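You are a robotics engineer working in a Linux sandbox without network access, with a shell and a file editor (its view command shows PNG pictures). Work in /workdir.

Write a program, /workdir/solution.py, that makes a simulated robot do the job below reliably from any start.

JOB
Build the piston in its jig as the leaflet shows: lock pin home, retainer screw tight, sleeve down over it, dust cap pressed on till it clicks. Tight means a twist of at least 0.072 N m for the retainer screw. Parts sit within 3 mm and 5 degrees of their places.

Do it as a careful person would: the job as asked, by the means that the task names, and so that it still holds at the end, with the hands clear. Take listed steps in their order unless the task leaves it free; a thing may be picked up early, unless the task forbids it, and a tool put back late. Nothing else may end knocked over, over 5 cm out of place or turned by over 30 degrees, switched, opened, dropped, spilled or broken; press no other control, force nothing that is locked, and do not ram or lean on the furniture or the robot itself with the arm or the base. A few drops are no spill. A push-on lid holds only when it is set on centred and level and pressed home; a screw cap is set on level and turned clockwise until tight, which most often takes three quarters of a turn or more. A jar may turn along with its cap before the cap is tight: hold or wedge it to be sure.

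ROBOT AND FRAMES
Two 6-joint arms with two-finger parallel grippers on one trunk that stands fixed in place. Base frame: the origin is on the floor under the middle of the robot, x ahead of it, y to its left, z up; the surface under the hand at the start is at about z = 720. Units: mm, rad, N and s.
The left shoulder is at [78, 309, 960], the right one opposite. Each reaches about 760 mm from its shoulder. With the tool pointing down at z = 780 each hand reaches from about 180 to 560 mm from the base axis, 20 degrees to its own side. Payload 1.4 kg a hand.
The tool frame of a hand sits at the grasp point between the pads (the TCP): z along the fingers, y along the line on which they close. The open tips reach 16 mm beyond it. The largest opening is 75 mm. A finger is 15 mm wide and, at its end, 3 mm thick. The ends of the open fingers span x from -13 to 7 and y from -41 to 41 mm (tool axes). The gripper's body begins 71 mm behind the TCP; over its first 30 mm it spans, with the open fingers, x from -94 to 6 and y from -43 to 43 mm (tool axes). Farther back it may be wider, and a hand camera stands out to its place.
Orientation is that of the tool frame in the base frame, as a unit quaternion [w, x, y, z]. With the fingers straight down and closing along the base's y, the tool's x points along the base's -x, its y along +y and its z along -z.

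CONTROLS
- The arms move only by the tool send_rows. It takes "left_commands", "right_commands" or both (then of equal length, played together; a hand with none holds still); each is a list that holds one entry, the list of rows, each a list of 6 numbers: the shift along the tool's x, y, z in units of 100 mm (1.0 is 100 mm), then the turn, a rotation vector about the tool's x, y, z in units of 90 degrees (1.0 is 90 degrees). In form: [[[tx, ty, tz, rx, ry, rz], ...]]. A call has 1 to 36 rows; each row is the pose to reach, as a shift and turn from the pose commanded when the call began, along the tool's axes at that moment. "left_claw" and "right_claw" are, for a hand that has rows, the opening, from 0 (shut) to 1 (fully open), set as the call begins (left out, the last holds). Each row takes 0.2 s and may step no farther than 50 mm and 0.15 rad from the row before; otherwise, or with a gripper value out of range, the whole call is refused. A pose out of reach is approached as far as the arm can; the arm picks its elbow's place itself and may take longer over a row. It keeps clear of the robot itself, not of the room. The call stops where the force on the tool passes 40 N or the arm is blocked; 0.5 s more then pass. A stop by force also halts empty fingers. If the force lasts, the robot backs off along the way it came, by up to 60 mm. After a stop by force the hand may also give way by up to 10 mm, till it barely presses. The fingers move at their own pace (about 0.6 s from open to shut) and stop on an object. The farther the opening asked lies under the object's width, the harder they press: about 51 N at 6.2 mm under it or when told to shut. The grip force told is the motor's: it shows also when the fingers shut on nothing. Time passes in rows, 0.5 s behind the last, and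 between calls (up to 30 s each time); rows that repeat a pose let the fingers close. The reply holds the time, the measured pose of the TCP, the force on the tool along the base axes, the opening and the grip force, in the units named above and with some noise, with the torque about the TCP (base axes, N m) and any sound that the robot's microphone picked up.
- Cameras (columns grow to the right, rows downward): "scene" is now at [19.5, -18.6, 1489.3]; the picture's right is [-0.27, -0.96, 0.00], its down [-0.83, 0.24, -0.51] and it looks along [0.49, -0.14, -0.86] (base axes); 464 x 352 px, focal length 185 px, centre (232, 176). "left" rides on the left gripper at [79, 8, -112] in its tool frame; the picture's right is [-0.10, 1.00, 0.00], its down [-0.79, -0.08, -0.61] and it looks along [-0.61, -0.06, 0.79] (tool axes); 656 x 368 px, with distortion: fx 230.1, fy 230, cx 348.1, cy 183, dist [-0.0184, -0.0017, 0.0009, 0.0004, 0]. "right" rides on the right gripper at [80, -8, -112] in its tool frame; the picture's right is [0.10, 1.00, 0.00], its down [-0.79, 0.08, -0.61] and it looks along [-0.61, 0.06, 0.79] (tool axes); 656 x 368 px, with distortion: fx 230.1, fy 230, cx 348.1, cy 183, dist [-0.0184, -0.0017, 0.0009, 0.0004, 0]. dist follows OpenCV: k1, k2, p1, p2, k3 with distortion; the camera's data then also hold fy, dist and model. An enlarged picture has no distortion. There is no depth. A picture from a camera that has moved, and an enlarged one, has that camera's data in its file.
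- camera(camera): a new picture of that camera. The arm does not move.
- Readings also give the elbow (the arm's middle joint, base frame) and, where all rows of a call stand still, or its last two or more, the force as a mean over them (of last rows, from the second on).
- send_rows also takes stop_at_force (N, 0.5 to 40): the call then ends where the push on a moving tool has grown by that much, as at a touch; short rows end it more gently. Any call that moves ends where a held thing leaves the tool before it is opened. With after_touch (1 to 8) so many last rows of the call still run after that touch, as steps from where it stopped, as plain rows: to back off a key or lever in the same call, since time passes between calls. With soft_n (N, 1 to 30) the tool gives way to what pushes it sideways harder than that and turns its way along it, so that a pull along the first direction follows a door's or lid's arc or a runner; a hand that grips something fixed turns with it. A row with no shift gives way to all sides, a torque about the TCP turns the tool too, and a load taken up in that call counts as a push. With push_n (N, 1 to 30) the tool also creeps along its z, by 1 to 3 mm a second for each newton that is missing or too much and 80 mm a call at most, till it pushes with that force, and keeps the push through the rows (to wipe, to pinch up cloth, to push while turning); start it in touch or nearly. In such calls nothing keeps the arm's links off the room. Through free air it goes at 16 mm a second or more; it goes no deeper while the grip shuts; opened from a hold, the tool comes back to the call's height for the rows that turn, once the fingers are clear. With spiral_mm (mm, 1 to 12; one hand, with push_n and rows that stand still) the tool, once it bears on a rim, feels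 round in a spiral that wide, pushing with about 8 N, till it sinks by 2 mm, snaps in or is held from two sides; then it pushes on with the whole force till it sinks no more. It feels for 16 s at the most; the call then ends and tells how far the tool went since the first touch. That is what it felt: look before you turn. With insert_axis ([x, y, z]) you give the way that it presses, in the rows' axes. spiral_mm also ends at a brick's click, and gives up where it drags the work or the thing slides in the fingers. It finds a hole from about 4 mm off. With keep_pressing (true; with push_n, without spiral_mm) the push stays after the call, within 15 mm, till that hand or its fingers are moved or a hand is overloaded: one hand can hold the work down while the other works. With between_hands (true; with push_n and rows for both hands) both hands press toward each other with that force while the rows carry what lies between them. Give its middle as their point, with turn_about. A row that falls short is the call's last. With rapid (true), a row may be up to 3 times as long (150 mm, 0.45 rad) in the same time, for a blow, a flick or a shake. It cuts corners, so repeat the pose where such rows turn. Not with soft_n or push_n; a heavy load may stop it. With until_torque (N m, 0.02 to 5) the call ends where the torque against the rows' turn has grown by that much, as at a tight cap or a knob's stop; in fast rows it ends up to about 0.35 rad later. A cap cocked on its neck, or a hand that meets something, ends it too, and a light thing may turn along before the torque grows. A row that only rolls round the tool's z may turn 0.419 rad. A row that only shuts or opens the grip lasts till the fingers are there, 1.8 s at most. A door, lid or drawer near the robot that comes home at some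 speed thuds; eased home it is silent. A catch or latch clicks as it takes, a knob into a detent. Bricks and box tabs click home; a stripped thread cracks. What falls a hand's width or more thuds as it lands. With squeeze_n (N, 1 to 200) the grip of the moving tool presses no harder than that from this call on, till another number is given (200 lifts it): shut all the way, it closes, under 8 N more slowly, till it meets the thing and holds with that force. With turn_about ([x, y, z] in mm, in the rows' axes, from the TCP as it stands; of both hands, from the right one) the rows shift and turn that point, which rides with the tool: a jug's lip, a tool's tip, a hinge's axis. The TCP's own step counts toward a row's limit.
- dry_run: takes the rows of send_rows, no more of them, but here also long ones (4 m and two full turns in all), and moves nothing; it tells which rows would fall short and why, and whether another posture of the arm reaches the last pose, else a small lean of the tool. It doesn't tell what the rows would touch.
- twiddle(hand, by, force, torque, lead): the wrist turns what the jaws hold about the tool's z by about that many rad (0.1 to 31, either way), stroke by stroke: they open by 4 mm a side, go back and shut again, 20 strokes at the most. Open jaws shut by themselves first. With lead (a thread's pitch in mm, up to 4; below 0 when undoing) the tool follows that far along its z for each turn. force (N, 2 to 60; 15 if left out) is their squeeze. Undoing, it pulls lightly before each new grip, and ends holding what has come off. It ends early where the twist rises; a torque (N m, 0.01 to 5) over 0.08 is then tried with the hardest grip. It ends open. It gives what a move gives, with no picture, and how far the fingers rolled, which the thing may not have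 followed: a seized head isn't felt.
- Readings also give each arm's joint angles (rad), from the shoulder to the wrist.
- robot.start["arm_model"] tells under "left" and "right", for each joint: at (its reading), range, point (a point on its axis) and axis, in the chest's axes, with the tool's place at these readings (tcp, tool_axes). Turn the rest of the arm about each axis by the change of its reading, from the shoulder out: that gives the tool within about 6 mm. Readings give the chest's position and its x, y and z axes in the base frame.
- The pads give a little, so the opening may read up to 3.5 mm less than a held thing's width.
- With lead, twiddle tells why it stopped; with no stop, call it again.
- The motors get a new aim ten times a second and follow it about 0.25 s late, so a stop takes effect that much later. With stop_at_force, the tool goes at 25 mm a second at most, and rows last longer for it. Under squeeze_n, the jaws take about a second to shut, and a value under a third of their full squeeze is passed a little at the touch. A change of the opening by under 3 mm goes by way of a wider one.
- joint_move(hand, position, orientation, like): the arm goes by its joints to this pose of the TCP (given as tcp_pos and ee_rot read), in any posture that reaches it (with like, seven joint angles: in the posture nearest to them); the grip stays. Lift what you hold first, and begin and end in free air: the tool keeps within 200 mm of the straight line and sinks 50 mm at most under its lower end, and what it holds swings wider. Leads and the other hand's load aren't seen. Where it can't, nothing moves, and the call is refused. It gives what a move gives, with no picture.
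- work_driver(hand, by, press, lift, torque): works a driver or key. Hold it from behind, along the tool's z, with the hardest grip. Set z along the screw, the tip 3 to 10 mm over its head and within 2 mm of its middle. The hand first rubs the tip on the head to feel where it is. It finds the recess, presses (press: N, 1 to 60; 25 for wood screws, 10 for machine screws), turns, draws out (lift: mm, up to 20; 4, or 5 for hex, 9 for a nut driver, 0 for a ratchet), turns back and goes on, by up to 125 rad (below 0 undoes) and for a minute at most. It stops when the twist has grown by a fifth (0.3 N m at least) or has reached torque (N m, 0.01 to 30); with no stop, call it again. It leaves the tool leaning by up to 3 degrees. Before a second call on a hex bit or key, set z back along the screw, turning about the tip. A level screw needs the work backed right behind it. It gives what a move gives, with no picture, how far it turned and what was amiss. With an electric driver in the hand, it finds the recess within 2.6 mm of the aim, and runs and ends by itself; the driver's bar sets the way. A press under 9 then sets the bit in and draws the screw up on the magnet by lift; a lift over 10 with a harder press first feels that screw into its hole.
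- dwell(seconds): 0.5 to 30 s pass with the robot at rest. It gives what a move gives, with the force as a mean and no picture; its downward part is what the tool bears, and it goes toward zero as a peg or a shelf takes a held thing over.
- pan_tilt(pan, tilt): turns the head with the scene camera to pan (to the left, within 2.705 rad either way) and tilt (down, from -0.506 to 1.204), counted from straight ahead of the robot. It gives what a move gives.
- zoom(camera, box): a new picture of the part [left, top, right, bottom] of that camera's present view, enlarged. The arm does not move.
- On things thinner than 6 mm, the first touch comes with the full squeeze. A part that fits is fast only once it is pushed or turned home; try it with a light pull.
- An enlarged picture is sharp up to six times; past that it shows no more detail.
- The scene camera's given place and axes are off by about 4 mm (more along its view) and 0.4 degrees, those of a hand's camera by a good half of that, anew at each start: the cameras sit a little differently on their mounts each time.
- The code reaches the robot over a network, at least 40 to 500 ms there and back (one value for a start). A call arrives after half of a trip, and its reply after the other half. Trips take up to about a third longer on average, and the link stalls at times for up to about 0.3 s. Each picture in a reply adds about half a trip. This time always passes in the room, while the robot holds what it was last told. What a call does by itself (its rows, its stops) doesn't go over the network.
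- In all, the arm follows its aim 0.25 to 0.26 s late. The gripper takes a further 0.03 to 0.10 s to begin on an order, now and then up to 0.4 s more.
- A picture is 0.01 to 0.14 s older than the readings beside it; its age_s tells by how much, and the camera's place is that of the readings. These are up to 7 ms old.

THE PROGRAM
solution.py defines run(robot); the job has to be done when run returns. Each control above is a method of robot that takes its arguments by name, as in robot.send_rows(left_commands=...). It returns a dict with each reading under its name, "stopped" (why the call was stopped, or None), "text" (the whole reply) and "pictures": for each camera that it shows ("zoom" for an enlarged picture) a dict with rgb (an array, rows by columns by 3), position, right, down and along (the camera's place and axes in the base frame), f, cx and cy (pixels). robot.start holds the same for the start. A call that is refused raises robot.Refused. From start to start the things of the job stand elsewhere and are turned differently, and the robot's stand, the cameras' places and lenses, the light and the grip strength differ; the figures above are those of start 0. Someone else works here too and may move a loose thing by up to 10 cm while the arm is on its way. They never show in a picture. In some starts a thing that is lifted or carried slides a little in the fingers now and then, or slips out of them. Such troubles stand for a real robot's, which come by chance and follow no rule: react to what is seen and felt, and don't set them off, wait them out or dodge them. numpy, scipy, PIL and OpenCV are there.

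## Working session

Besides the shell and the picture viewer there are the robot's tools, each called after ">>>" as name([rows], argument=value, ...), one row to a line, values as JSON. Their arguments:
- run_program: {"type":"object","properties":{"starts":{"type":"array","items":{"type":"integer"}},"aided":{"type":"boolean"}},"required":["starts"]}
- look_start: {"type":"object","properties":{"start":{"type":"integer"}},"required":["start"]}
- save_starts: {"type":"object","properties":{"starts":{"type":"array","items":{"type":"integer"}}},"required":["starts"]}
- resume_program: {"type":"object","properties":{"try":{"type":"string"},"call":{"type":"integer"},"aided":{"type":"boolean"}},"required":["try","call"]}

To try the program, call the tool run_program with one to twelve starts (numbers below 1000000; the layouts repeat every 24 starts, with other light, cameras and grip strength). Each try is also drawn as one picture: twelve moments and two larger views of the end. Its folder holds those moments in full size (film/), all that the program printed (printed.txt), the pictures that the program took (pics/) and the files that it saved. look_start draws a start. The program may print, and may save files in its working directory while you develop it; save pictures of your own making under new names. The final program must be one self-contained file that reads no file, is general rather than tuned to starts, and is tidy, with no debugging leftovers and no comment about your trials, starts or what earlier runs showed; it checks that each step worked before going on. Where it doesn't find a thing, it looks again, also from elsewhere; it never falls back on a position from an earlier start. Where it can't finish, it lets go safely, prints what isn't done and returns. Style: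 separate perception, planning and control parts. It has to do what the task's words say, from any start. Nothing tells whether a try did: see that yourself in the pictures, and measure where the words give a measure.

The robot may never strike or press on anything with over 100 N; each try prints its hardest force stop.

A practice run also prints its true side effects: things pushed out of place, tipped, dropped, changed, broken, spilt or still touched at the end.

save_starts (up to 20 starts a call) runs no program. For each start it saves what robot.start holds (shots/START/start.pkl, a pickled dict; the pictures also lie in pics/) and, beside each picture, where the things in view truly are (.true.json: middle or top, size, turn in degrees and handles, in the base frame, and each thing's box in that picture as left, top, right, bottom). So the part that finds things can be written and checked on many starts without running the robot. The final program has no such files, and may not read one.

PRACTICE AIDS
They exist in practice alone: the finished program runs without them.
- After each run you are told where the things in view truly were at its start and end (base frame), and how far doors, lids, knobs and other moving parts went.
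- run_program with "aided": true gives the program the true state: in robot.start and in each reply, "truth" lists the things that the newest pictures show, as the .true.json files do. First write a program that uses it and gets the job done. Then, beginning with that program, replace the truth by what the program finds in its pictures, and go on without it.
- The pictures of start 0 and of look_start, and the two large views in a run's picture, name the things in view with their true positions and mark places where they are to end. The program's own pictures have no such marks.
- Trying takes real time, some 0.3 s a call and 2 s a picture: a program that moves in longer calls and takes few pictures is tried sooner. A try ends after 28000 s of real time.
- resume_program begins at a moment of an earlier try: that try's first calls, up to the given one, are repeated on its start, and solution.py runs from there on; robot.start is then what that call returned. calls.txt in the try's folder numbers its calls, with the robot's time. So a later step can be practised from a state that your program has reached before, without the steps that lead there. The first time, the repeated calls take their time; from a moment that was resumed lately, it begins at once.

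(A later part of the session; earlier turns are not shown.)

```bash
cd /workdir; cat src/50_arm.py src/00_head.py src/10_geometry.py
```

```text
# ======================================================================================================
# Control
# ======================================================================================================

OPEN = 75.0


def camera_pose(picture):
    axes = np.transpose([picture[key] for key in ("right", "down", "along")])
    return frame(Rotation.from_matrix(axes).as_matrix(), picture["position"])


class Arm:
    """An arm and its gripper. It keeps track of what was commanded, and allows for the joints' friction and droop.

    A moving joint trails its command by band and droop; one at rest stays put under a command that is poise ahead of it.
    """

    BAND = np.array([0.22, 1.3, 0.7, 0.75, 0.65, 0.7]) * DEG
    RUN_UP = np.array([0.55, 0.7, 0.7, 1.0, 1.0, 1.0]) * DEG
    JITTER = np.array([0.07, 0.13, 0.13, 0.17, 0.17, 0.08]) * DEG
    SHAKE = np.array([0, 0, 0, 1.6, 1.6, 2.0]) * DEG
    STIFFNESS = np.array([80, 80, 80, 5, 5, 5]) * 1e3

    def __init__(self, robot, side):
        start = robot.start
        self.robot, self.side = robot, side
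        chest = frame(np.transpose(start["chest axes"]), start["chest position"])
        self.kinematics = Kinematics(start["arm_model"][side], chest)
        self.lens = {key: start["pictures"][side][key] for key in ("f", "cx", "cy")}
        self.lens["size"] = np.array(start["pictures"][side]["rgb"].shape[1::-1])
        self.band = self.BAND.copy()
        self.droop, self.poise, self.play = np.zeros((3, 6))
        self.aim = None
        self.load, self.grip = None, None
        self.clicked = False
        self.reserved = []
        self.other = None
        self.given_mount = inv(self.read(start)) @ camera_pose(start["pictures"][side])
        self.model = ArmModel(self.kinematics, self.given_mount)

    def read(self, reply):
        """Takes in the readings of a reply; gives the tool's pose as read."""
        w, *xyz = reply[self.side + "_ee_rot"]
        T = frame(Rotation.from_quat([*xyz, w]).as_matrix(), reply[self.side + "_tcp_pos"])
        self.q = self.kinematics.nearest(self.kinematics.from_readings(reply[self.side + "_joint angles"]), T)
        self.width = reply[self.side + "_gripper_width"]
        self.force = np.array(reply[self.side + "_force"])
        self.moment = np.array(reply[self.side + "_moment"])
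        self.clicked |= any(sound in str(reply.get("heard")) for sound in ("snap", "click"))
        return T

    def read_camera(self, picture):
        """The camera's place in a picture shows whether the arm has crept since the last readings."""
        self.q = self.kinematics.nearest(self.q, camera_pose(picture) @ inv(self.given_mount))

    @property
    def is_empty(self):
        return self.width < 2

    @property
    def posture(self):
        """The joints' angles behind the play of their gears."""
        return self.q - self.play

    @property
    def tool(self):
        return self.model.tool(self.posture)

    @property
    def camera(self):
        return self.tool @ self.model.mount

    def reach_for(self, T):
        q = self.model.solve(T)
        if (self.kinematics.slack(q) < -0.02).any():
            raise Trouble(f"the {self.side} arm cannot reach there")
        return q

    def jump(self, q):
        """Goes to a posture by the robot's own joint move, which also makes the command known again."""
        T = self.kinematics.pose(q + self.poise)
        x, y, z, w = Rotation.from_matrix(T[:3, :3]).as_quat()
        before = self.q
        self.read(self.robot.joint_move(hand=self.side, position=T[:3, 3].tolist(), orientation=[w, x, y, z],
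                                        like=self.kinematics.to_readings(q + self.poise)))
        self.aim = q + self.poise
        self.play = np.clip(self.play + self.q - before, -self.model.SLACK, self.model.SLACK)

    def send(self, aims, opening=None, **options):
        """Commands the postures, one a row. Raises Trouble if the robot stops the call or the load is lost."""
        rows = [self.aim]
        for aim in aims:
            step = untwist(inv(self.kinematics.pose(rows[-1])) @ self.kinematics.pose(aim))
            rows += list(np.linspace(rows[-1], aim, int(max(norm(step[:3]) / 46, norm(step[3:]) / 0.135)) + 2)[1:])
        if opening is not None:
            options[self.side + "_claw"] = float(np.clip(opening / OPEN, 0, 1))
        for chunk in np.array_split(np.array(rows[1:]), (len(rows) + 34) // 36):
            steps = untwist(inv(self.kinematics.pose(self.aim)) @ self.kinematics.pose(chunk))
            commands = [(steps / np.repeat([100, np.pi / 2], 3)).tolist()]
            reply = self.robot.send_rows(**{self.side + "_commands": commands}, **options)
            q = self.q
            for self.aim in chunk:
                moved = np.clip(q, self.aim - self.droop - self.band, self.aim - self.droop + self.band)
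                q, self.play = moved, np.clip(self.play + moved - q, -self.model.SLACK, self.model.SLACK)
            self.read(reply)
            cut_short = reply["stopped"] or "out of reach" in reply["text"] and "out of reach"
            if cut_short:
                self.start_afresh(reply)
            if self.load and self.is_empty:
                raise Trouble(f"the {self.load} slipped out of the fingers")
            if cut_short:
                raise Stopped(f"the {self.side} arm was stopped: {cut_short}")

    def start_afresh(self, reply):
        """Makes the commands of both arms known again after a stop, and lets fingers that have lost their load shut."""
        self.other.read(reply)
        for arm, q in ((self, self.q), (self.other, self.other.q)):
            arm.aim = q
            with contextlib.suppress(self.robot.Refused):
                arm.jump(q)
        if self.load:
            self.read(self.robot.dwell(seconds=2))

    def aim_for(self, q, ways):
        """The command under which joints that come along these ways end at q; a way of 0 leaves a joint stuck."""
        offset = self.poise + abs(ways) * (self.droop - self.poise)
        return q + offset + ways * (self.band + self.model.SLACK) + (ways == 0) * self.play

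    def strain(self, q, point, force):
        """By how much the joints give way when a point of the tool presses with that force."""
        return force @ self.kinematics.jacobian(q, point)[:3] / self.STIFFNESS

    def note_lag(self, goal, ways):
        """Learns droop and friction from where joints that came along these ways through free air have stopped."""
        lag = (goal - self.posture) * (ways != 0)
        lag *= np.where(abs(lag) > 2.5 * self.JITTER, 0.8, 0.45)
        band = np.clip(self.band + 0.4 * ways * lag, 0.5 * self.BAND, 1.8 * self.BAND)
        self.droop, self.band = self.droop + lag - ways * (band - self.band), band
        strain = self.aim - self.q
        self.droop = np.clip(np.clip(self.droop, strain - 1.5 * self.band, strain + 1.5 * self.band), -2.5 * DEG, 2.5 * DEG)
        if abs(strain).max() > 5 * DEG:
            self.droop = np.zeros(6)
            raise Trouble(f"something holds the {self.side} arm up")

    def follow(self, postures, speed=200.0, free=True, press=np.zeros(3), **options):
        """Moves through the postures at about that speed (mm/s), easing in and out; gives the joints' last ways.

        free says that it touches nothing; press is a force that the fingertips keep up on the way.
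        """
        path = np.vstack([self.posture, postures])
        legs = np.diff(path, axis=0)
        lengths = norm(legs * LEVERS, axis=1) + 1e-6
        along = np.r_[0, np.cumsum(lengths)]
        t = np.linspace(0, 1, int(along[-1] / (0.2 * speed) * 1.25) + 4)[1:]
        stations = along[-1] * (t - 0.1 * np.sin(2 * np.pi * t))
        leg = np.minimum(np.searchsorted(along, stations) - 1, len(legs) - 1)
        rows = path[leg] + legs[leg] * ((stations - along[leg]) / lengths[leg])[:, None]
        ways = np.sign(legs) * (abs(legs) * len(legs) > 0.6 * self.JITTER + 0.1 * DEG)
        strain = np.array([self.strain(q, 14 * Z, press) for q in rows]) if press.any() else 0
        self.send(self.aim_for(rows, ways[leg]) + strain, **options)
        if free:
            self.note_lag(path[-1], (abs(legs[-1]) * len(legs) > self.RUN_UP) * ways[-1])
        return ways[-1]

    def line(self, T, speed=60.0, free=True, **options):
        """Moves the tool straight to a pose."""
        start = self.tool
        poses = between(start, T, int(norm(T[:3, 3] - start[:3, 3]) / 15) + 1)[1:]
        self.follow(self.reach_for(poses), speed, free, **options)

    def draw_back(self, T):
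        """Moves the tool away from what it may touch, straight toward a pose, as far as the arm reaches."""
        poses = between(self.tool, T, 4)[:0:-1]
        self.line(poses[np.argmax(self.kinematics.slack(self.model.solve(poses)) > -0.02)], 40, False)

    def nudge(self, steps, ways):
        """Sets single joints anew: each backs off and creeps along its way to its goal, while the others stick."""
        ways = ways * (steps != 0)
        goal, before = self.posture + steps, self.q
        back = ways * np.maximum(self.RUN_UP + 2 * self.model.SLACK, ways * steps)
        aims = [self.aim_for(goal - back, -ways)] * 2 + list(self.aim_for(np.linspace(goal - back, goal, 7), ways))
        self.send(aims)
        self.poise = np.clip(self.poise - (self.q - before) * (ways == 0), -self.BAND, self.BAND)
        self.note_lag(goal, ways)

    def lead_joint(self, point, way):
        """The joint that alone carries a point of the tool most nearly along a way, and its turn for each mm of it."""
        J = self.kinematics.jacobian(self.posture, point)[:3]
        lead = np.argmax(abs(way @ unit(J.T).T) * (norm(J, axis=0) > 120) + [0, 0.05, 0, 0, 0, 0])
        return lead, 1 / (way @ J[:, lead])

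    def miss(self, T, point, way, gap, tolerance):
        """How far the tool is from standing a gap before the pose T on the lead joint's arc, and each joint's effect.

        Both count in units of the tolerance, which is a distance and an angle.
        """
        lead, rate = self.lead_joint(point, way)
        now = self.model.tool(self.posture + np.eye(6)[lead] * rate * gap)
        J = self.kinematics.jacobian(self.posture, point)
        miss = np.r_[place(T, point) - place(now, point), rotation_vector(T[:3, :3] @ now[:3, :3].T)]
        weights = np.diag(1 / np.repeat(tolerance, 3))
        weights[:3, :3] -= np.outer(unit(J[:3, lead]), unit(J[:3, lead])) * (1 / tolerance[0] - 0.3)
        return weights @ miss, weights @ J

    def line_up(self, T, point, way, gap, tolerance, content=1.0, tries=10):
        """Sets the tool so that one joint alone can carry it into the pose T. Gives whether it had to move."""
        for attempt in range(tries):
            miss, J = self.miss(T, point, way, gap, tolerance)
            if max(norm(miss[:3]), norm(miss[3:])) < (1 + 0.06 * attempt if attempt else content):
                return attempt > 0
            if norm(miss[:3]) * tolerance[0] > 5 or norm(miss[3:]) * tolerance[1] > 2 * DEG:
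                lead, rate = self.lead_joint(point, way)
                self.line(self.model.tool(self.reach_for(T) - np.eye(6)[lead] * rate * gap))
            else:
                along = way @ unit(self.kinematics.jacobian(self.posture, point)[:3].T).T
                self.nudge(best_steps(J, miss, self.JITTER), np.where(abs(along) > 0.25, np.sign(along), 1))
        return True

    def advance(self, T, point, way, beyond=0.0, free=False):
        """Turns the lead joint alone, until a point of the tool is as far along the way as T has it, or beyond."""
        lead, rate = self.lead_joint(point, way)
        steps = np.eye(6)[lead] * rate * (self.behind(T, point, way) + beyond)
        goal = self.posture + steps
        self.send(self.aim_for(np.linspace(self.posture, goal, 7), np.sign(steps)))
        if free:
            self.note_lag(goal, np.sign(steps))

    def lean(self, T, point, force, shake=False, rows=5):
        """Goes for the pose T and, where a point of the tool is held up, presses there with that force and no other."""
        goal = self.reach_for(T)
        strain = self.strain(self.posture, point, force)
        ways = np.clip((goal - self.posture + strain) / (0.25 * DEG), -1, 1)
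        aim = self.aim_for(goal, ways) + strain
        phases = np.arange(8)[:, None] * np.pi / 2 + [0, 0, 0, 0, 1.6, 0.8]
        self.send([*np.linspace(self.aim, aim, rows + 1)[1:], *(aim + self.SHAKE * np.sin(phases))[:8 * shake], aim])

    def feed(self, T, point, way, limit, stride=9.0, enough=1.0, until_click=False):
        """Works a point of the tool along a way to the pose T. Where it sticks, it is pressed and urged onto the axis."""
        least, level, aside = self.behind(T, point, way), 0, np.zeros(3)
        forces = [0, 1.2, 2, 2, *np.geomspace(3, limit, 2 + round(limit / 5)), limit]
        for _ in range(45):
            if least < enough or level == len(forces) or until_click and self.clicked:
                break
            force = min(forces[level], limit)
            try:
                self.lean(shift(-way * max(least - (4 if level else stride), -1)) @ T, point, force * way + aside, level > 1)
            except Stopped:
                break
            off = place(T, point) - place(self.tool, point)
            gain = least - way @ off
            if gain > 1.5 or way @ off < enough:
                least, level, aside = way @ off, max(level - (gain > 7), 0), 0.3 * aside
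            else:
                level += 1
                aside = aside + 0.3 * (off - way * (way @ off)) * (level > 1)
                aside *= min(1, 0.8 * max(force, 1) / max(norm(aside), 1e-6))

    def twist_felt(self, point, ways):
        """The tool's twist (N m) about the upright through a point: the mean of its reading and of the joints' strain."""
        J = self.kinematics.jacobian(self.posture, point)[[0, 1, 2, 5]] / self.STIFFNESS / self.JITTER
        strain = (self.aim - self.q - self.droop - ways * self.band) / self.JITTER
        read = np.cross(self.tool[:3, :3] @ point, self.force)[2] - 1000 * self.moment[2]
        return (np.linalg.lstsq(J.T, strain, rcond=None)[0][3] + read) / 2000

    def behind(self, T, point, way):
        return way @ (place(T, point) - place(self.tool, point))

    def relax(self, **options):
        """Takes the strain out of the joints where they stand."""
        self.send(np.linspace(self.aim, self.q + self.poise, 4)[1:], **options)

    def set_jaws(self, opening, **options):
        self.send([self.q + self.poise] * 7, opening, **options)

    def open_wide(self):
        if self.width < OPEN - 1:
            self.set_jaws(OPEN)


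def best_steps(J, miss, jitter):
    """The turns of at most four joints that are expected to leave the least of a miss."""
    best, least = None, np.inf
    for count in (1, 2, 3, 4):
        for chosen in map(list, itertools.combinations(range(6), count)):
            steps = np.zeros(6)
            steps[chosen] = np.linalg.lstsq(J[:, chosen], miss, rcond=None)[0]
            left = np.sum((miss - J @ steps) ** 2) + np.sum((J * jitter)[:, chosen] ** 2)
            if left < least:
                best, least = steps, left
    return best
"""Builds the sleeved piston in its jig, in the order of the leaflet.

The file has five parts: geometry, models, perception, planning and control; the job itself comes last.
Lengths are in mm and angles in rad. The world frame is the base frame, set true on the jig.
"""
import contextlib
import functools
import itertools

import cv2
import numpy as np
from numpy.lib.stride_tricks import sliding_window_view
from scipy.sparse.csgraph import dijkstra
from scipy.spatial import ConvexHull
from scipy.spatial.transform import Rotation


class Trouble(Exception):
    """A step did not work and may be tried again."""


class NoWay(Trouble):
    """No free way leads to a posture."""


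class Stopped(Trouble):
    """The robot has cut a move short."""
# ======================================================================================================
# Geometry
# ======================================================================================================

X, Y, Z = np.eye(3)
CROSS = np.array([np.cross(np.eye(3), axis).ravel() for axis in (X, Y, Z)])
DEG = np.pi / 180
norm = np.linalg.norm


def unit(v):
    v = np.asarray(v, float)
    return v / np.maximum(norm(v, axis=-1, keepdims=True), 1e-12)


def wrap(angle):
    return (angle + np.pi) % (2 * np.pi) - np.pi


def bearing(v):
    return np.arctan2(v[..., 1], v[..., 0])


def rotation(vector):
    vector = np.asarray(vector, float)
    angle = norm(vector, axis=-1)[..., None, None]
    K = (unit(vector) @ CROSS).reshape(vector.shape[:-1] + (3, 3))
    return np.eye(3) + np.sin(angle) * K + (1 - np.cos(angle)) * K @ K


def rotation_vector(R):
    return Rotation.from_matrix(R.reshape(-1, 3, 3)).as_rotvec().reshape(R.shape[:-1])


def frame(R=np.eye(3), p=(0, 0, 0)):
    """A pose, or a stack of poses, as 4 x 4 matrices."""
    R, p = np.asarray(R, float), np.asarray(p, float)
    T = np.zeros(np.broadcast_shapes(R.shape[:-2], p.shape[:-1]) + (4, 4))
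    T[..., :3, :3], T[..., :3, 3], T[..., 3, 3] = R, p, 1
    return T


def shift(p):
    return frame(p=p)


def spin(axis, angle):
    return frame(rotation(np.multiply.outer(angle, axis)))


def swung(T, point, angle):
    """The pose turned about the upright through a point."""
    return shift(point) @ spin(Z, angle) @ shift(-point) @ T


def inv(T):
    R = np.swapaxes(T[..., :3, :3], -1, -2)
    return frame(R, -(R @ T[..., :3, 3:])[..., 0])


def place(T, points):
    """The points, given in the frame T, in the frame that T is given in."""
    points = np.asarray(points, float)
    origin = T[..., :3, 3] if points.ndim == 1 else T[..., None, :3, 3]
    return points @ np.swapaxes(T[..., :3, :3], -1, -2) + origin


def twist(x):
    x = np.asarray(x, float)
    return frame(rotation(x[..., 3:]), x[..., :3])


def untwist(T):
    return np.concatenate([T[..., :3, 3], rotation_vector(T[..., :3, :3])], -1)


def adjoint(T):
    """Carries a small twist from the frame T into the frame that T is given in."""
    R = T[:3, :3]
    return np.block([[R, np.cross(T[:3, 3], R.T).T], [np.zeros((3, 3)), R]])


def turn_between(a, b):
    axis = np.cross(a, b)
    return rotation(unit(axis) * np.arctan2(norm(axis), np.dot(a, b)))


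def angle_between(a, b):
    return np.arccos(np.clip(np.sum(unit(a) * unit(b), -1), -1, 1))


def between(A, B, count):
    """Poses on the straight way from A to B, both included."""
    t = np.linspace(0, 1, count + 1)[:, None]
    turn = rotation_vector(B[:3, :3] @ A[:3, :3].T)
    return frame(rotation(t * turn) @ A[:3, :3], A[:3, 3] + t * (B[:3, 3] - A[:3, 3]))


DOWN = spin(Y, np.pi)


def leaning(heading, tilt):
    """A tool with level jaws: straight down, then leaned by tilt toward heading, away from its camera."""
    return spin(Z, heading) @ spin(Y, -np.asarray(tilt)) @ DOWN


def grid(*axes):
    """All combinations of the values, one array for each axis."""
    return [a.ravel() for a in np.meshgrid(*axes, indexing="ij")]
```

```bash
cd /workdir/dev; cat vw.py; cat t65.py; cat harness.py; cat p.sh; ls ../runs/036_start116 | head -30; ls ../runs/036_start116 | wc -l
```

```text
"""python3 vw.py rundir pattern... [-c cols] [-s scale] [-n no overlay]  -> /tmp/a.png"""
from dv import *
import sys,lib
Shape.tubes=[]; Shape.shells=[]
def unpl(p,memo):
    k=p[0]
    if k=='shape': return KINDS[p[1]].shape
    if k=='dict': return {a:unpl(b,memo) for a,b in p[1].items()}
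    if k in('list','tuple'): return (list if k=='list' else tuple)(unpl(v,memo) for v in p[1])
    if k=='ref': return memo[p[1]]
    if k=='proxy': return None
    if k=='view': return View(*p[1:])
    if k=='obj':
        o=memo[p[2]]=object.__new__(getattr(lib,p[1])); vars(o).update(unpl(p[3],memo)); return o
    return p[1]
def loadv(f):
    d=pickle.load(open(f,'rb')); v=View(d['rgb'],d['f'],d['c'],d['pose']); v.screens=unpl(d['screens'],{}); return v,unpl(d['things'],{})
def loadck(f): return unpl(pickle.load(open(f,'rb'))[1],{})
def files(run,pats): return [f for p in pats for f in sorted(glob.glob(f'/workdir/runs/{run}/v/{p}*'))]
if __name__=='__main__':
    a=sys.argv[1:]; o={'-c':2,'-s':1.}
    for k in o:
        if k in a: i=a.index(k); o[k]=type(o[k])(a[i+1]); del a[i:i+2]
    no='-n' in a; crop='-k' in a; a=[x for x in a if x not in('-n','-k')]; ims=[]
    for f in files(a[0],a[1:]):
        v,th=loadv(f); print(f.split('/')[-1],end=' ')
        if crop:
            ims.append(draw(v,th,o['-s'],True) if not no else draw(v,th,o['-s'],True))
        else: ims.append(draw(v,[] if no else th,o['-s'],False))
    if crop: sheet(ims,cols=o['-c'],size=1300//o['-c'])
    else: mont(ims,'/tmp/a.png',o['-c'])
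from vw import *
c=loadck('/workdir/runs/036_start99/ck_woken.pkl'); b=c.bench; L,R=c.arms; P=c.planner; part=PARTS['rod']
m=c.grasps.choose(part); arm=m.arm; print(arm.side,m.cost,m.seats)
arm.load='rod'; arm.grip=inv(m.grasp); del b.poses['rod']; arm.width=46
ins=Insertion(c,m); arm.q=arm.reach_for(ins.tool_at(part.entry+14)); arm.play=np.zeros(6); print('q',arm.q/DEG, arm.tool[:3,2])
arm.reserved=[arm.reach_for(ins.tool_at(part.short))]; target=place(ins.tool_at(part.entry+3),ins.tip); print(target)
o=arm.other
for dist in ((165,260),(260,400)):
  for margin in (30,18):
    keep=P.arm_hides,P.things_hide
    q,e=P.viewpoints(o,target,dist,margin,but=['jig'],count=3000); n=len(q)
    P.arm_hides=lambda a,e,t: np.zeros(len(e),bool); n2=len(P.viewpoints(o,target,dist,margin,but=['jig'],count=3000)[0])
    P.things_hide=lambda e,t,b: np.zeros(len(e),bool); n3=len(P.viewpoints(o,target,dist,margin,but=['jig'],count=3000)[0])
    P.arm_hides,P.things_hide=keep; print(dist,margin,n,n2,n3)
for k in range(3):
    q=P.lookout(o,target,['jig']); print('lookout',q)
    if q is not None:
        try: print(len(P.route(o,q)))
        except NoWay as e: print(e)
# ---- dev harness ----
import pickle,os,time,traceback,re
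from PIL import Image
np.set_printoptions(precision=2,suppress=True,linewidth=170)
CAP=3200
import builtins
LOGF=[None]
def print(*a,**k):
    k.pop('flush',None); k.pop('file',None)
    if LOGF[0] is None: return builtins.print(*a,**k)
    builtins.print(*a,file=LOGF[0],flush=True,**k)
    t=' '.join(str(x) for x in a)
    if re.match(r'(rod|pin|seal|retainer|screw|sleeve|cap): |FAILED|MOUNTED|TIME UP|While|Traceback',t): builtins.print('[%d]'%PX.n,t[:150],flush=True)
class TimeUp(BaseException): pass
class Proxy:
    def __init__(s,robot): s.r=robot; s.start=robot.start; s.n=0; s.Refused=robot.Refused; s.truth={}; s.clock=0
    def __getattr__(s,k):
        if k.startswith('__'): raise AttributeError(k)
        def f(**a):
            out=getattr(s.r,k)(**a); s.n+=1; s.clock=out.get('clock',s.clock); s.last=out
            for t in out.get('truth') or []:
                o=s.truth.get(t['name']); s.truth[t['name']]=t
                if o and 'driver' in t['name'] and {k:v for k,v in o.items() if k!='box'}!={k:v for k,v in t.items() if k!='box'}: print('   [reply %d] DRIVER'%s.n,{k:v for k,v in t.items() if k!='box'})
            if out.get('stopped') or out.get('heard') or 'out of reach' in out.get('text',''): print('   [reply %d]'%s.n,str(out.get('stopped'))[:110],'heard',out.get('heard'),'out of reach' in out.get('text',''),flush=True)
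            if s.clock>CAP: raise TimeUp()
            return out
        return f
def plain(o,memo):
    if isinstance(o,Proxy): return ('proxy',)
    if isinstance(o,View): return ('view',o.rgb,o.focal,o.centre+.5,o.pose)
    for n,k in KINDS.items():
        if o is k.shape: return ('shape',n)
    if isinstance(o,dict): return ('dict',{k:plain(v,memo) for k,v in o.items()})
    if isinstance(o,(list,tuple)): return ('list' if isinstance(o,list) else 'tuple',[plain(v,memo) for v in o])
    if type(o).__name__ in globals() and hasattr(o,'__dict__') and type(o).__name__!='Rotation':
        if id(o) in memo: return ('ref',id(o))
        memo[id(o)]=1; return ('obj',type(o).__name__,id(o),plain(vars(o),memo))
    return ('raw',o)
def unplain(p,memo,proxy):
    k=p[0]
    if k=='proxy': return proxy
    if k=='view': return View(*p[1:])
    if k=='shape': return KINDS[p[1]].shape
    if k=='dict': return {a:unplain(b,memo,proxy) for a,b in p[1].items()}
    if k in('list','tuple'): return (list if k=='list' else tuple)(unplain(v,memo,proxy) for v in p[1])
    if k=='ref': return memo[p[1]]
    if k=='obj':
        o=memo[p[2]]=object.__new__(globals()[p[1]]); vars(o).update(unplain(p[3],memo,proxy)); return o
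    return p[1]
def save(label,job):
    pickle.dump((PX.n,plain(job,{})),open('ck_%s.pkl'%label,'wb')); print('== checkpoint',label,'call',PX.n,'t %.0f cpu %.0f'%(PX.clock,time.process_time()))
def restore(path):
    PX.n,p=pickle.load(open(path,'rb')); return unplain(p,{},PX)
def proxy(robot):
    global PX; PX=Proxy(robot); return PX
NV=[0]
def keep(view,things,label):
    NV[0]+=1; os.makedirs('v',exist_ok=True)
    pickle.dump(dict(rgb=view.rgb,f=view.focal,c=view.centre+.5,pose=view.pose,screens=plain(view.screens,{}),things=plain(list(things),{})),open('v/%03d_c%d_%s.pkl'%(NV[0],PX.n,label),'wb'))
_Fit=Fit.__init__
def wrap_method(cls,name,after):
    f=getattr(cls,name)
    def g(*a,**k):
        r=f(*a,**k); after(r,*a,**k); return r
    setattr(cls,name,g)
def sd(info):
    return np.sqrt(np.diag(np.linalg.inv(info+1e-6*np.eye(6))))*np.repeat([1,1/DEG],3)
def show(T): return untwist(T)*np.repeat([1,1/DEG],3)
def log(*a): print('[%d %.0fs]'%(PX.n,PX.clock),*a,flush=True)
def before_method(cls,name,before):
    f=getattr(cls,name)
    def g(*a,**k):
        before(*a,**k); return f(*a,**k)
    setattr(cls,name,g)
LOOKS=[]
def with_local(cls,name,var):
    import sys
    f=getattr(cls,name); code=f.__code__
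    def g(*a,**k):
        got=[]
        def local(frame,event,arg):
            if event=='return': got.append(frame.f_locals.get(var))
            return local
        old=sys.gettrace(); sys.settrace(lambda fr,ev,arg: local if fr.f_code is code else None)
        try: f(*a,**k)
        finally: sys.settrace(old)
        return got[-1]
    setattr(cls,name,g)
def instrument(views=True):
    for n in ('register','refine','follow_stack','fit_at_seat'): with_local(Eyes,n,'fit')
    wrap_method(Eyes,'look',lambda v,e,arm,*a: LOOKS.append((v,arm.side)))
    def flush(e,names,label,last=4):
        if views:
            for v,side in LOOKS[-last:]:
                th=[(e.bench.shapes[n],e.bench.poses[n]) for n in names if n in e.bench.poses]+[(e.bench.shapes[a.load],a.tool@a.grip) for a in e.arms if a.load]
                keep(v,th,label+'_'+side[0])
        LOOKS.clear()
    globals()['flush']=flush
    f0=Eyes.examine; s0=settle_on; SC=[]
    def so(*a,**k):
        r=s0(*a,**k); SC.append(round(r.score,2) if r else None); return r
    globals()['settle_on']=so
    def examine(e,arm,name,**a):
        T=e.bench.poses[name]; t=arm.tool; SC.clear(); r=f0(e,arm,name,**a); U=e.bench.poses[name]
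        log('examine',name,arm.side,a or '',r and round(r.score,2),'at',e.bench.middle(name),U[:3,2],'moved',place(U,KINDS[name].middle)-place(T,KINDS[name].middle),'turn',rotation_vector(U[:3,:3]@T[:3,:3].T)/DEG,'dz %.1f'%(arm.tool-t)[2,3],'scores',np.array(SC))
        LOOKS[-1][0].pose=arm.camera; flush(e,[name],('st_' if a else 'ex_')+name,1); return r
    Eyes.examine=examine
    def ins(r,e,arms,part):
        log('inspect',part.name,'score %.2f edges %.2f worst %.2f col %.2f'%(r.score,r.edges,r.worst,r.colour),show(inv(e.bench.seat(part))@r.pose),'misfit',e.bench.misfit(part)*[1,1,1/DEG]); flush(e,['jig',part.name],'done_'+part.name)
    wrap_method(Eyes,'gauge_stack',lambda r,e,arms: flush(e,['retainer'],'gauge',1))
    r0=Eyes.refine
    def refine(e,arm,name):
        T=e.bench.poses[name]; t=arm.tool; r=r0(e,arm,name); U=e.bench.poses[name]
        log('refine',name,'score %.2f seen %.2f'%(r.score,r.seen),'moved',place(U,KINDS[name].middle)-place(T,KINDS[name].middle),'turn',rotation_vector(U[:3,:3]@T[:3,:3].T)/DEG,'dz %.1f'%(arm.tool-t)[2,3])
        LOOKS[-1][0].pose=arm.camera; flush(e,[name],'rf_'+name,1); return r
    Eyes.refine=refine
    TW={}
    def tf(r,arm,p,ways):
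        mz=(arm.moment+np.cross(-arm.tool[:3,:3]@p/1000,arm.force))[2]; TW.update(mz=mz,tw=-2*r-mz,w=arm.width,end=place(arm.tool,p))
    wrap_method(Arm,'twist_felt',tf)
    def tn(r,t,stroke):
        log('stroke',len(stroke),'met',r and round(r,3),*(['Mz %.3f tw %.3f w %.1f'%(TW['mz'],TW['tw'],TW['w']),'end',TW['end']-[*t.axis[:2],t.seat[2,3]]] if TW else []),'seat',t.seat[:2,3]-t.axis[:2]); TW.clear()
    wrap_method(Tightening,'turn',tn)
    wrap_method(Eyes,'likely_poses',lambda r,e,v,n: (log('likely',n,[place(T,KINDS[n].middle).round().tolist() for T in r[:5]]),keep(v,[(e.bench.shapes[n],T) for T in r[:3]],'likely_'+n)))
    wrap_method(Eyes,'pick_out',lambda r,e,v,n: PX.clock>20 and (log('pick_out',n,*([e.bench.middle(n).round(),e.bench.poses[n][:3,2]] if n in e.bench.poses else [None])),keep(v,[(e.bench.shapes[n],e.bench.poses[n])] if n in e.bench.poses else [],'search_'+n)))
    wrap_method(Eyes,'survey',lambda r,e: log('survey',{n:e.bench.middle(n).round().tolist() for n in KINDS if n in e.bench.poses}))
    wrap_method(GraspPlanner,'choose_stroke',lambda r,g,*a: log('choose_stroke',r[0].side,len(r[1]),'tilt %d'%round(np.arccos(-r[1][0][2,2])/DEG)))
    wrap_method(Eyes,'fit_at_seat',lambda r,e,part,views: ins(r,e,None,part))
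    wrap_method(GraspPlanner,'choose_push',lambda m,g,part,seat: log('push',m.arm.side,'cost %.1f'%m.cost,'z',(seat@m.grasp)[:3,2],'y',(seat@m.grasp)[:3,1],'lever',g.leverage((seat@m.grasp)[None],seat)))
    def fl(fit,e,arm,views,*a):
        log('  load',arm.load,len(views),'edges',np.array([Fit.judge(v,e.bench.shapes[arm.load],fit.pose)[0] for v in views]),'change',show(fit.pose@inv(arm.tool@arm.grip))[3:],place(fit.pose,PARTS[arm.load].tip)-place(arm.tool@arm.grip,PARTS[arm.load].tip),'w %.1f'%arm.width)
    wrap_method(Eyes,'fit_load',fl)
    wrap_method(Eyes,'follow_stack',lambda fit,e,name,views,*a,**k: fit and log('  seated',name,'edges',np.array([Fit.judge(v,e.bench.shapes[name],fit.pose)[0] for v in views]),'at',place(inv(e.bench.poses['jig']),fit.pose[:3,3]),'axis',(fit.pose[:3,2]@e.bench.poses['jig'][:3,:3])/DEG))
    wrap_method(Eyes,'register',lambda fit,e,arm,v: log('  reg',arm.side,'%.2f'%fit.edges,show(inv(e.bench.poses['jig'])@fit.pose)))
    wrap_method(Eyes,'check_grip',lambda r,e,arm: flush(e,[],'grip_'+arm.load,1))
    def me(r,e,arm,obs,part):
        flush(e,['jig',part.on],'me_'+part.name); T=inv(e.bench.seat(part))@arm.tool@arm.grip
        log('measure',part.name,'tip',place(T,part.tip)-part.tip,'axis',T[:2,2]/DEG,'spin %.1f'%(bearing(T[:3,0])/DEG))
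    wrap_method(Eyes,'measure',me)
    wrap_method(Arm,'line_up',lambda r,arm,T,p,way,gap,tol,*a: log('line_up',r,'lead',arm.lead_joint(p,way)[0],'miss',arm.miss(T,p,way,gap,tol)[0]))
    wrap_method(Arm,'advance',lambda r,arm,T,p,way,*a,**k: log('advance',a,'off',place(arm.tool,p)-place(T,p),'rot',rotation_vector(arm.tool[:3,:3]@T[:3,:3].T)/DEG))
    wrap_method(Arm,'line',lambda r,arm,T,*a,**k: log('line',arm.side[0],'off',(arm.tool-T)[:3,3],'rot',rotation_vector(arm.tool[:3,:3]@T[:3,:3].T)/DEG))
    wrap_method(Arm,'set_jaws',lambda r,arm,o,**k: log('jaws',arm.side[0],o,'->',arm.width))
    def ch(m,g,part):
        part=m.part; r=(m,m.seats); d=lambda T:'tilt %d slope %d'%(np.arccos(-T[2,2])/DEG*np.sign(-T[2,0]),abs(np.arcsin(T[2,1]))/DEG)
        log('choose',part.name,m.arm.side,'hold',part.holds.index(m.hold),'seat' if r[1] else 'TOPPLE' if m.topples else 'LAY','cost %.1f'%m.cost,'spare %d skew %d'%(m.opening-m.hold.width,m.skew/DEG),d(m.tool_on(g.bench.poses[part.name])),'|',d(m.goal@m.grasp))
    wrap_method(GraspPlanner,'choose',ch)
    wrap_method(Arm,'lean',lambda r,arm,T,p,F,*a,**k: log('  lean F %.1f'%norm(F),'off',place(arm.tool,p)-place(T,p),'rot',rotation_vector(arm.tool[:3,:3]@T[:3,:3].T)/DEG,'read',arm.force))
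    wrap_method(Arm,'feed',lambda r,arm,T,p,way,*a,**k: log('feed',r,'left %.1f'%arm.behind(T,p,way)))
    def nl(arm,goal,ways):
        import sys
        with open('lag.txt','a') as f: f.write(' '.join([arm.side,sys._getframe(2).f_code.co_name]+['%.5f'%x for x in np.r_[arm.q,arm.aim,ways,goal-arm.posture,arm.droop,arm.band,arm.poise]])+'\n')
    before_method(Arm,'note_lag',nl)
#!/bin/bash
# p.sh run [from [to]] : filtered log
d=$(ls -d /workdir/runs/$1* | head -1); f=$d/log.txt; [ -f $f ] || f=$d/printed.txt
grep -v -E "  reg |  load |  seated|mean force|joints allow a turn about the tool's z of:|stops so far:" $f | sed -E "s/ \[['\"].*$//" | awk -v a=${2:-0} -v b=${3:-99999} '{ if (match($0,/^\[[0-9]+ /)) n=substr($0,2,RLENGTH-2)+0; if (n>=a && n<=b) print }' | grep -v -E "${X:-NOTHING}" | cut -c1-${W:-170}
calls.txt
ck_cap.pkl
ck_pin.pkl
ck_retainer.pkl
ck_rod.pkl
ck_screw.pkl
ck_seal.pkl
ck_sleeve.pkl
ck_woken.pkl
film
film.png
lag.txt
log.txt
pics
printed.txt
solution.py
v
17
```

```bash
cd /workdir; cat src/30_vision.py
```

```text
# ======================================================================================================
# Perception
# ======================================================================================================

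# colour: typical RGB, spread of the hue, spread of the brightness (both on a log scale)
COLOURS = {
    "mat": ((51, 83, 63), 0.09, 0.8),
    "orange": ((135, 72, 40), 0.2, 0.6),
    "blue": ((52, 60, 78), 0.12, 0.7),
    "red": ((145, 25, 30), 0.3, 0.7),
    "brown": ((72, 48, 30), 0.15, 0.6),
    "yellow": ((165, 125, 12), 0.3, 0.7),
    "white": ((165, 163, 160), 0.1, 0.3),
    "grey": ((120, 121, 121), 0.1, 0.45),
    "dark": ((42, 48, 43), 0.1, 0.5),
}
WAYS = 12
CHANNEL = {name: WAYS + i for i, name in enumerate([*COLOURS, "metal"])}


def log_colour(rgb):
    level = np.log(np.asarray(rgb, np.float32) + 25)
    brightness = level.mean(-1, keepdims=True)
    return brightness, level - brightness


def white_balance(rgb):
    """Gains for red, green and blue that give the mat in a picture its typical hue."""
    green = log_colour(rgb)[1][..., 1] > 0.12
    gains = np.divide(COLOURS["mat"][0], np.median(rgb[green], 0)) if green.mean() > 0.02 else np.ones(3)
    return gains / gains.mean()


def likeness(rgb, colour):
    """How much each pixel looks like that colour, from 0 to 1."""
    if colour == "metal":
        return 1 - likeness(rgb, "mat") - np.minimum(likeness(rgb, "red"), 1 - likeness(rgb, "mat"))
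    typical, hue_spread, spread = COLOURS[colour]
    (brightness, hue), (level, shade) = log_colour(rgb), log_colour(typical)
    return np.exp(-0.5 * (((hue - shade) ** 2).sum(-1) / hue_spread ** 2 + ((brightness - level)[..., 0] / spread) ** 2))


class View:
    """An undistorted picture and the pose of its camera (x right, y down, z ahead).

    screens are the things that may stand in the way, and dull marks the pixels that are of no interest to a search.
    """

    def __init__(self, rgb, focal, centre, pose):
        self.rgb, self.focal, self.centre, self.pose = rgb, focal, np.array(centre) - 0.5, pose
        self.size = np.array(rgb.shape[1::-1])
        brightness, hue = log_colour(cv2.GaussianBlur(rgb.astype(np.float32), (0, 0), 0.9))
        self.image = np.ascontiguousarray(brightness + 2 * hue)
        self.screens, self.dull = [], np.zeros(rgb.shape[:2], np.uint8)
        self.maps = {}

    @property
    def eye(self):
        return self.pose[:3, 3]

    def pixels(self, local):
        return self.centre + self.focal * local[..., :2] / np.maximum(local[..., 2:], 1)

    def project(self, points):
        return self.pixels((points - self.eye) @ self.pose[:3, :3])

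    def inside(self, uv, border=2):
        return ((uv > border) & (uv < self.size - 1 - border)).all(-1)

    def depth(self, points):
        return (points - self.eye) @ self.pose[:3, 2]

    def ray(self, uv):
        flat = (np.asarray(uv, float) - self.centre) / self.focal
        return unit(flat @ self.pose[:3, :2].T + self.pose[:3, 2])

    def at_height(self, uv, z):
        ray = self.ray(uv)
        return self.eye + ray * (z - self.eye[2]) / np.minimum(ray[..., 2:], -0.02)

    def around(self, point, radius):
        """The part of the picture that shows a ball; None if it is out of sight."""
        uv, half = self.project(point), radius * self.focal / max(self.depth(point), radius)
        low, high = np.maximum(uv - half, 0).astype(int), np.minimum(uv + half, self.size).astype(int)
        if self.depth(point) < 30 or (high - low).min() < 16:
            return None
        window = np.s_[low[1]:high[1], low[0]:high[0]]
        part = View(self.rgb[window], self.focal, self.centre + 0.5 - low, self.pose)
        part.dull = self.dull[window]
        part.screens = [(shape, T) for shape, T in self.screens if part.silhouette([(shape, T)], 4).any()]
        return part

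    def screened(self, points, but=None):
        hidden = np.zeros(len(points), bool)
        for shape, T in self.screens:
            if shape is not but:
                back = inv(T)
                hidden |= shape.hides(place(back, self.eye), place(back, points))
        return hidden

    def silhouette(self, things, scale=1):
        mask = np.zeros(np.round(self.size[::-1] / scale).astype(int), np.uint8)
        for shape, T in things:
            for hull in shape.hulls:
                corners = place(T, hull.corners)
                if self.depth(corners).min() > 5:
                    outline = np.clip(self.project(corners) / scale, -9999, 9999).round().astype(np.int32)
                    cv2.fillConvexPoly(mask, cv2.convexHull(outline), 1)
        return mask

    def outline(self, shape, T):
        """The edge points of a shape that face the camera: point, pixel, normal, weight, and whether in sight."""
        M = inv(self.pose) @ T
        eye = inv(M)[:3, 3]
        rows = shape.edges(eye)
        local = place(M, rows[:, :3])
        uv = self.pixels(local)
        run = self.pixels(local + 0.1 * rows[:, 3:6] @ M[:3, :3].T) - uv
        keep = (rows[:, 6] > 0) & (local[:, 2] > 20) & (norm(run, axis=1) * local[:, 2] / self.focal > 0.02)
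        keep &= ~shape.hides(eye, rows[:, :3])
        points, uv = rows[keep, :3], uv[keep]
        in_sight = self.inside(uv) & ~self.screened(place(T, points), shape)
        return points, uv, unit(run[keep, ::-1]) * [-1, 1], rows[keep, 6], in_sight

    def spots(self, shape, T):
        """The pixels and colours of the coloured surfaces that are in sight."""
        points = place(T, shape.spots)
        uv = self.project(points)
        keep = ~shape.hides(place(inv(T), self.eye), shape.spots) & self.inside(uv) & ~self.screened(points, shape)
        return uv[keep], np.array(shape.spot_colours, str)[keep]

    def ribs(self, shape, T):
        """How clearly a thread, given by its radius and six heights a turn, shows in its place: 0 to about 0.4."""
        radius, heights = shape.thread
        eye = place(inv(T), self.eye)
        lines = ring(radius, 0, 5, bearing(eye) + np.array([-1, 1]))
        points = (lines[:, None] + np.outer(heights, Z)).reshape(-1, 3)
        uv = self.project(place(T, points))
        in_sight = self.inside(uv) & ~self.screened(place(T, points), shape) & ~shape.hides(eye, points)
        level = cv2.remap(self.image, np.float32(uv).reshape(5, -1, 2), None, cv2.INTER_LINEAR).mean(2)
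        taper = np.hanning(21) / 10
        level, in_sight = (sliding_window_view(a.reshape(5, -1), 21, 1) for a in (level, in_sight))
        level = level - level @ taper[:, None]
        share = 2 * abs(level @ (taper * np.exp(1j * np.pi * np.arange(21) / 3))) ** 2 / (level ** 2 @ taper + 5e-5)
        return np.mean((share - 0.1) * in_sight[..., 4:-4].all(2))

    def seek(self, uv, normals, reach):
        """For each pixel: how far along its normal the likeliest edge lies, and how strong it is."""
        steps = np.arange(-np.ceil(reach) - 2, np.ceil(reach) + 2.1, 0.5)
        profile = 0
        for aside in (-1.5, 0, 1.5):
            at = (uv + aside * normals[:, ::-1] * [1, -1])[:, None] + steps[:, None] * normals[:, None]
            profile += cv2.remap(self.image, at.astype(np.float32), None, cv2.INTER_LINEAR, None, cv2.BORDER_REPLICATE)
        slope = norm(profile[:, 2:] - profile[:, :-2], axis=2) / 3
        before, middle, after, steps = slope[:, :-2], slope[:, 1:-1], slope[:, 2:], steps[2:-2]
        merit = np.sqrt(np.minimum(middle, 0.25)) * np.exp(-(steps / reach) ** 2) * (middle >= after) * (middle > before)
        best = np.arange(len(uv)), merit.argmax(1)
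        a, b, c = before[best], middle[best], after[best]
        between_steps = np.clip(0.5 * (a - c) / np.minimum(a - 2 * b + c, -1e-9), -0.5, 0.5)
        return steps[best[1]] + 0.5 * between_steps, b * (merit[best] > 0)

    def evidence(self, scale):
        """Coarse maps, one for edges of each direction and one for each colour."""
        if scale not in self.maps:
            size = tuple(np.round(self.size / scale).astype(int))
            image, rgb, dull = (cv2.resize(a, size, interpolation=cv2.INTER_AREA) for a in (self.image, self.rgb, self.dull))
            gx, gy = cv2.Sobel(image, -1, 1, 0) / 8, cv2.Sobel(image, -1, 0, 1) / 8
            xx, yy, xy = (gx * gx).sum(2), (gy * gy).sum(2), (gx * gy).sum(2)
            maps = []
            for a in np.arange(WAYS) * np.pi / WAYS:
                across = np.maximum(np.cos(a) ** 2 * xx + np.sin(a) ** 2 * yy + np.sin(2 * a) * xy, 0)
                clean = np.maximum(np.sqrt(across) - np.sqrt(np.maximum(xx + yy - across, 0)), 0)
                maps.append(cv2.dilate(np.float32(clean / (clean + 0.04)), np.ones((2, 2), np.uint8)))
            self.maps[scale] = np.float32((maps + [likeness(rgb, colour) for colour in CHANNEL]) * (1 - 0.8 * dull))
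        return self.maps[scale]


def grown(mask, pixels):
    return cv2.dilate(np.uint8(mask), np.ones((2 * pixels + 1,) * 2))


def slide(view, shape, poses, reach, level=False):
    """Slides each pose across the picture by up to reach mm to where it matches best; the best come first.

    With level, a pose keeps its height.
    """
    middle = shape.skin.mean(0)
    density = view.focal / max(np.median(view.depth(place(poses, middle))), 30)
    scale = int(np.clip(round(density * shape.gap * 0.8), 1, 8))
    span = int(np.ceil(min(reach * density / scale, 60)))
    pad = 2 * span + 1
    maps = np.pad(view.evidence(scale), ((0, 0), (pad, pad), (pad, pad)), constant_values=0.15)
    windows = sliding_window_view(maps, (pad, pad), (1, 2))
    found = []
    for T in poses:
        _, uv, normals, weights, in_sight = view.outline(shape, T)
        spots, colours = view.spots(shape, T)
        if in_sight.sum() < 10:
            continue
        unseen = weights[~in_sight].sum() / weights.sum()
        some = np.flatnonzero(in_sight)[::1 + in_sight.sum() // 160]
        channels = np.r_[np.round(bearing(normals[some]) * WAYS / np.pi) % WAYS, [CHANNEL[c] for c in colours]]
        shares = np.r_[weights[some] / weights[some].sum(), np.full(len(spots), 0.35 / max(len(spots), 1))]
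        cells = np.round((np.vstack([uv[some], spots]) + 0.5) / scale).astype(int) + span + 1
        scores = np.tensordot(shares.astype(np.float32), windows[channels.astype(int), cells[:, 1], cells[:, 0]], 1)
        centre = place(T, middle)
        pixel = view.project(centre) + (np.array(np.unravel_index(scores.argmax(), scores.shape)[::-1]) - span) * scale
        goal = view.at_height(pixel, centre[2]) if level else view.eye + view.ray(pixel) * norm(centre - view.eye)
        found.append((scores.max() * (1 - 0.4 * unseen), shift(goal - centre) @ T))
    return [T for _, T in sorted(found, key=lambda item: -item[0])]


def belief(T, shifts, turns, middle=(0, 0, 0), axes=HERE):
    """What is known of a pose, as the information on its twist, from its spreads along and about the given axes."""
    to_axes = adjoint(frame(axes[:3, :3].T @ T[:3, :3]) @ shift(-np.asarray(middle)))
    return to_axes.T @ np.diag(np.r_[shifts * np.ones(3), turns * np.ones(3)] ** -2.0) @ to_axes


NEAR, WIDE = (8, 6, 4, 3, 2.5, 2), (14, 11, 8, 6, 4, 3, 2.5, 2)


class Fit:
    """A shape drawn onto the edges of one or more views: its pose, how well it matches, and how sure that is."""

    def __init__(self, views, shape, T, prior, reaches=NEAR, anchor=None):
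        self.anchor = T if anchor is None else anchor
        self.information = np.zeros((6, 6))
        for reach in reaches:
            matches = [m for m in (self.match(view, shape, T, reach) for view in views) if m]
            for _ in range(2):
                terms = [self.normal_equations(T, reach, *m) for m in matches]
                self.information = sum((t[0] for t in terms), np.zeros((6, 6)))
                pull = sum(t[1] for t in terms) - prior @ untwist(inv(self.anchor) @ T)
                T = T @ twist(np.linalg.solve(self.information + prior, pull))
        self.pose = T
        verdicts = np.array([self.judge(view, shape, T) for view in views])
        (self.edges, self.colour, self.seen, self.extent), self.worst = verdicts.mean(0), verdicts[:, 0].min()
        self.ribs = np.mean([view.ribs(shape, T) for view in views]) if shape.thread else 0.0
        self.score = self.edges * (0.4 + 0.6 * self.colour) * (0.6 + 0.4 * self.seen) + 0.5 * self.ribs

    @staticmethod
    def match(view, shape, T, reach):
        points, uv, normals, weights, ok = view.outline(shape, T)
        if ok.sum() >= 5:
            offsets, strength = view.seek(uv[ok], normals[ok], reach)
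            weights = weights[ok] * strength / (strength + 0.04)
            return view, points[ok], uv[ok] + offsets[:, None] * normals[ok], normals[ok], weights

    @staticmethod
    def normal_equations(T, reach, view, points, pixels, normals, weights):
        M = inv(view.pose) @ T
        local = place(M, points)
        miss = ((pixels - view.pixels(local)) * normals).sum(1)
        lever = np.c_[normals, -(normals * local[:, :2]).sum(1) / local[:, 2]] * view.focal / local[:, 2:] @ M[:3, :3]
        J = np.c_[lever, np.cross(points, lever)]
        weights = 0.25 * weights / (1 + (miss / (0.35 * reach)) ** 2) ** 2
        return J.T @ (J * weights[:, None]), J.T @ (weights * miss)

    @staticmethod
    def judge(view, shape, T):
        """The shares of edges that are there, of colours that are right, and of the outline that is in sight.

        Last comes the length (mm) of the edges found, less a part of those missed; edges that show as one count once.
        """
        _, uv, normals, weights, ok = view.outline(shape, T)
        if ok.sum() < 10:
            return 0, 0, 0, 0
        uv, normals, density = uv[ok], normals[ok], view.focal / max(view.depth(T[:3, 3]), 30)
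        offsets, strength = view.seek(uv, normals, 2.5)
        found = strength / (strength + 0.02) * np.exp(-0.5 * (offsets / np.clip(0.2 * density, 0.7, 1.5)) ** 2)
        apart = uv[:, None] - uv
        across = (apart * normals[:, None]).sum(2)
        crowd = np.exp(-(across / 2.5) ** 2 - np.pi * (apart ** 2).sum(2) / (2 * shape.gap * density) ** 2)
        extent = 2 * shape.gap * np.sum((found - 0.3 * np.minimum(weights[ok], 1)) / crowd.sum(1))
        spots, colours = view.spots(shape, T)
        rgb = view.rgb[tuple(spots.round().astype(int).T[::-1])]
        right = [np.minimum(1, 2 * likeness(rgb[colours == c], c)).sum() for c in set(colours)]
        seen = weights[ok].sum() / weights.sum()
        return np.average(found, weights=weights[ok]), (sum(right) + 0.5) / (len(spots) + 1), seen, extent


def best_fit(fits):
    return max(fits, key=lambda fit: fit.score, default=None)


def merits(fits):
    """For rival fits of one thing: a pose that hides most of its edges must not win by that."""
    scores, extents = np.array([(fit.score, fit.extent) for fit in fits]).T
    return scores + 0.2 * extents / max(extents.max(), 1)
```

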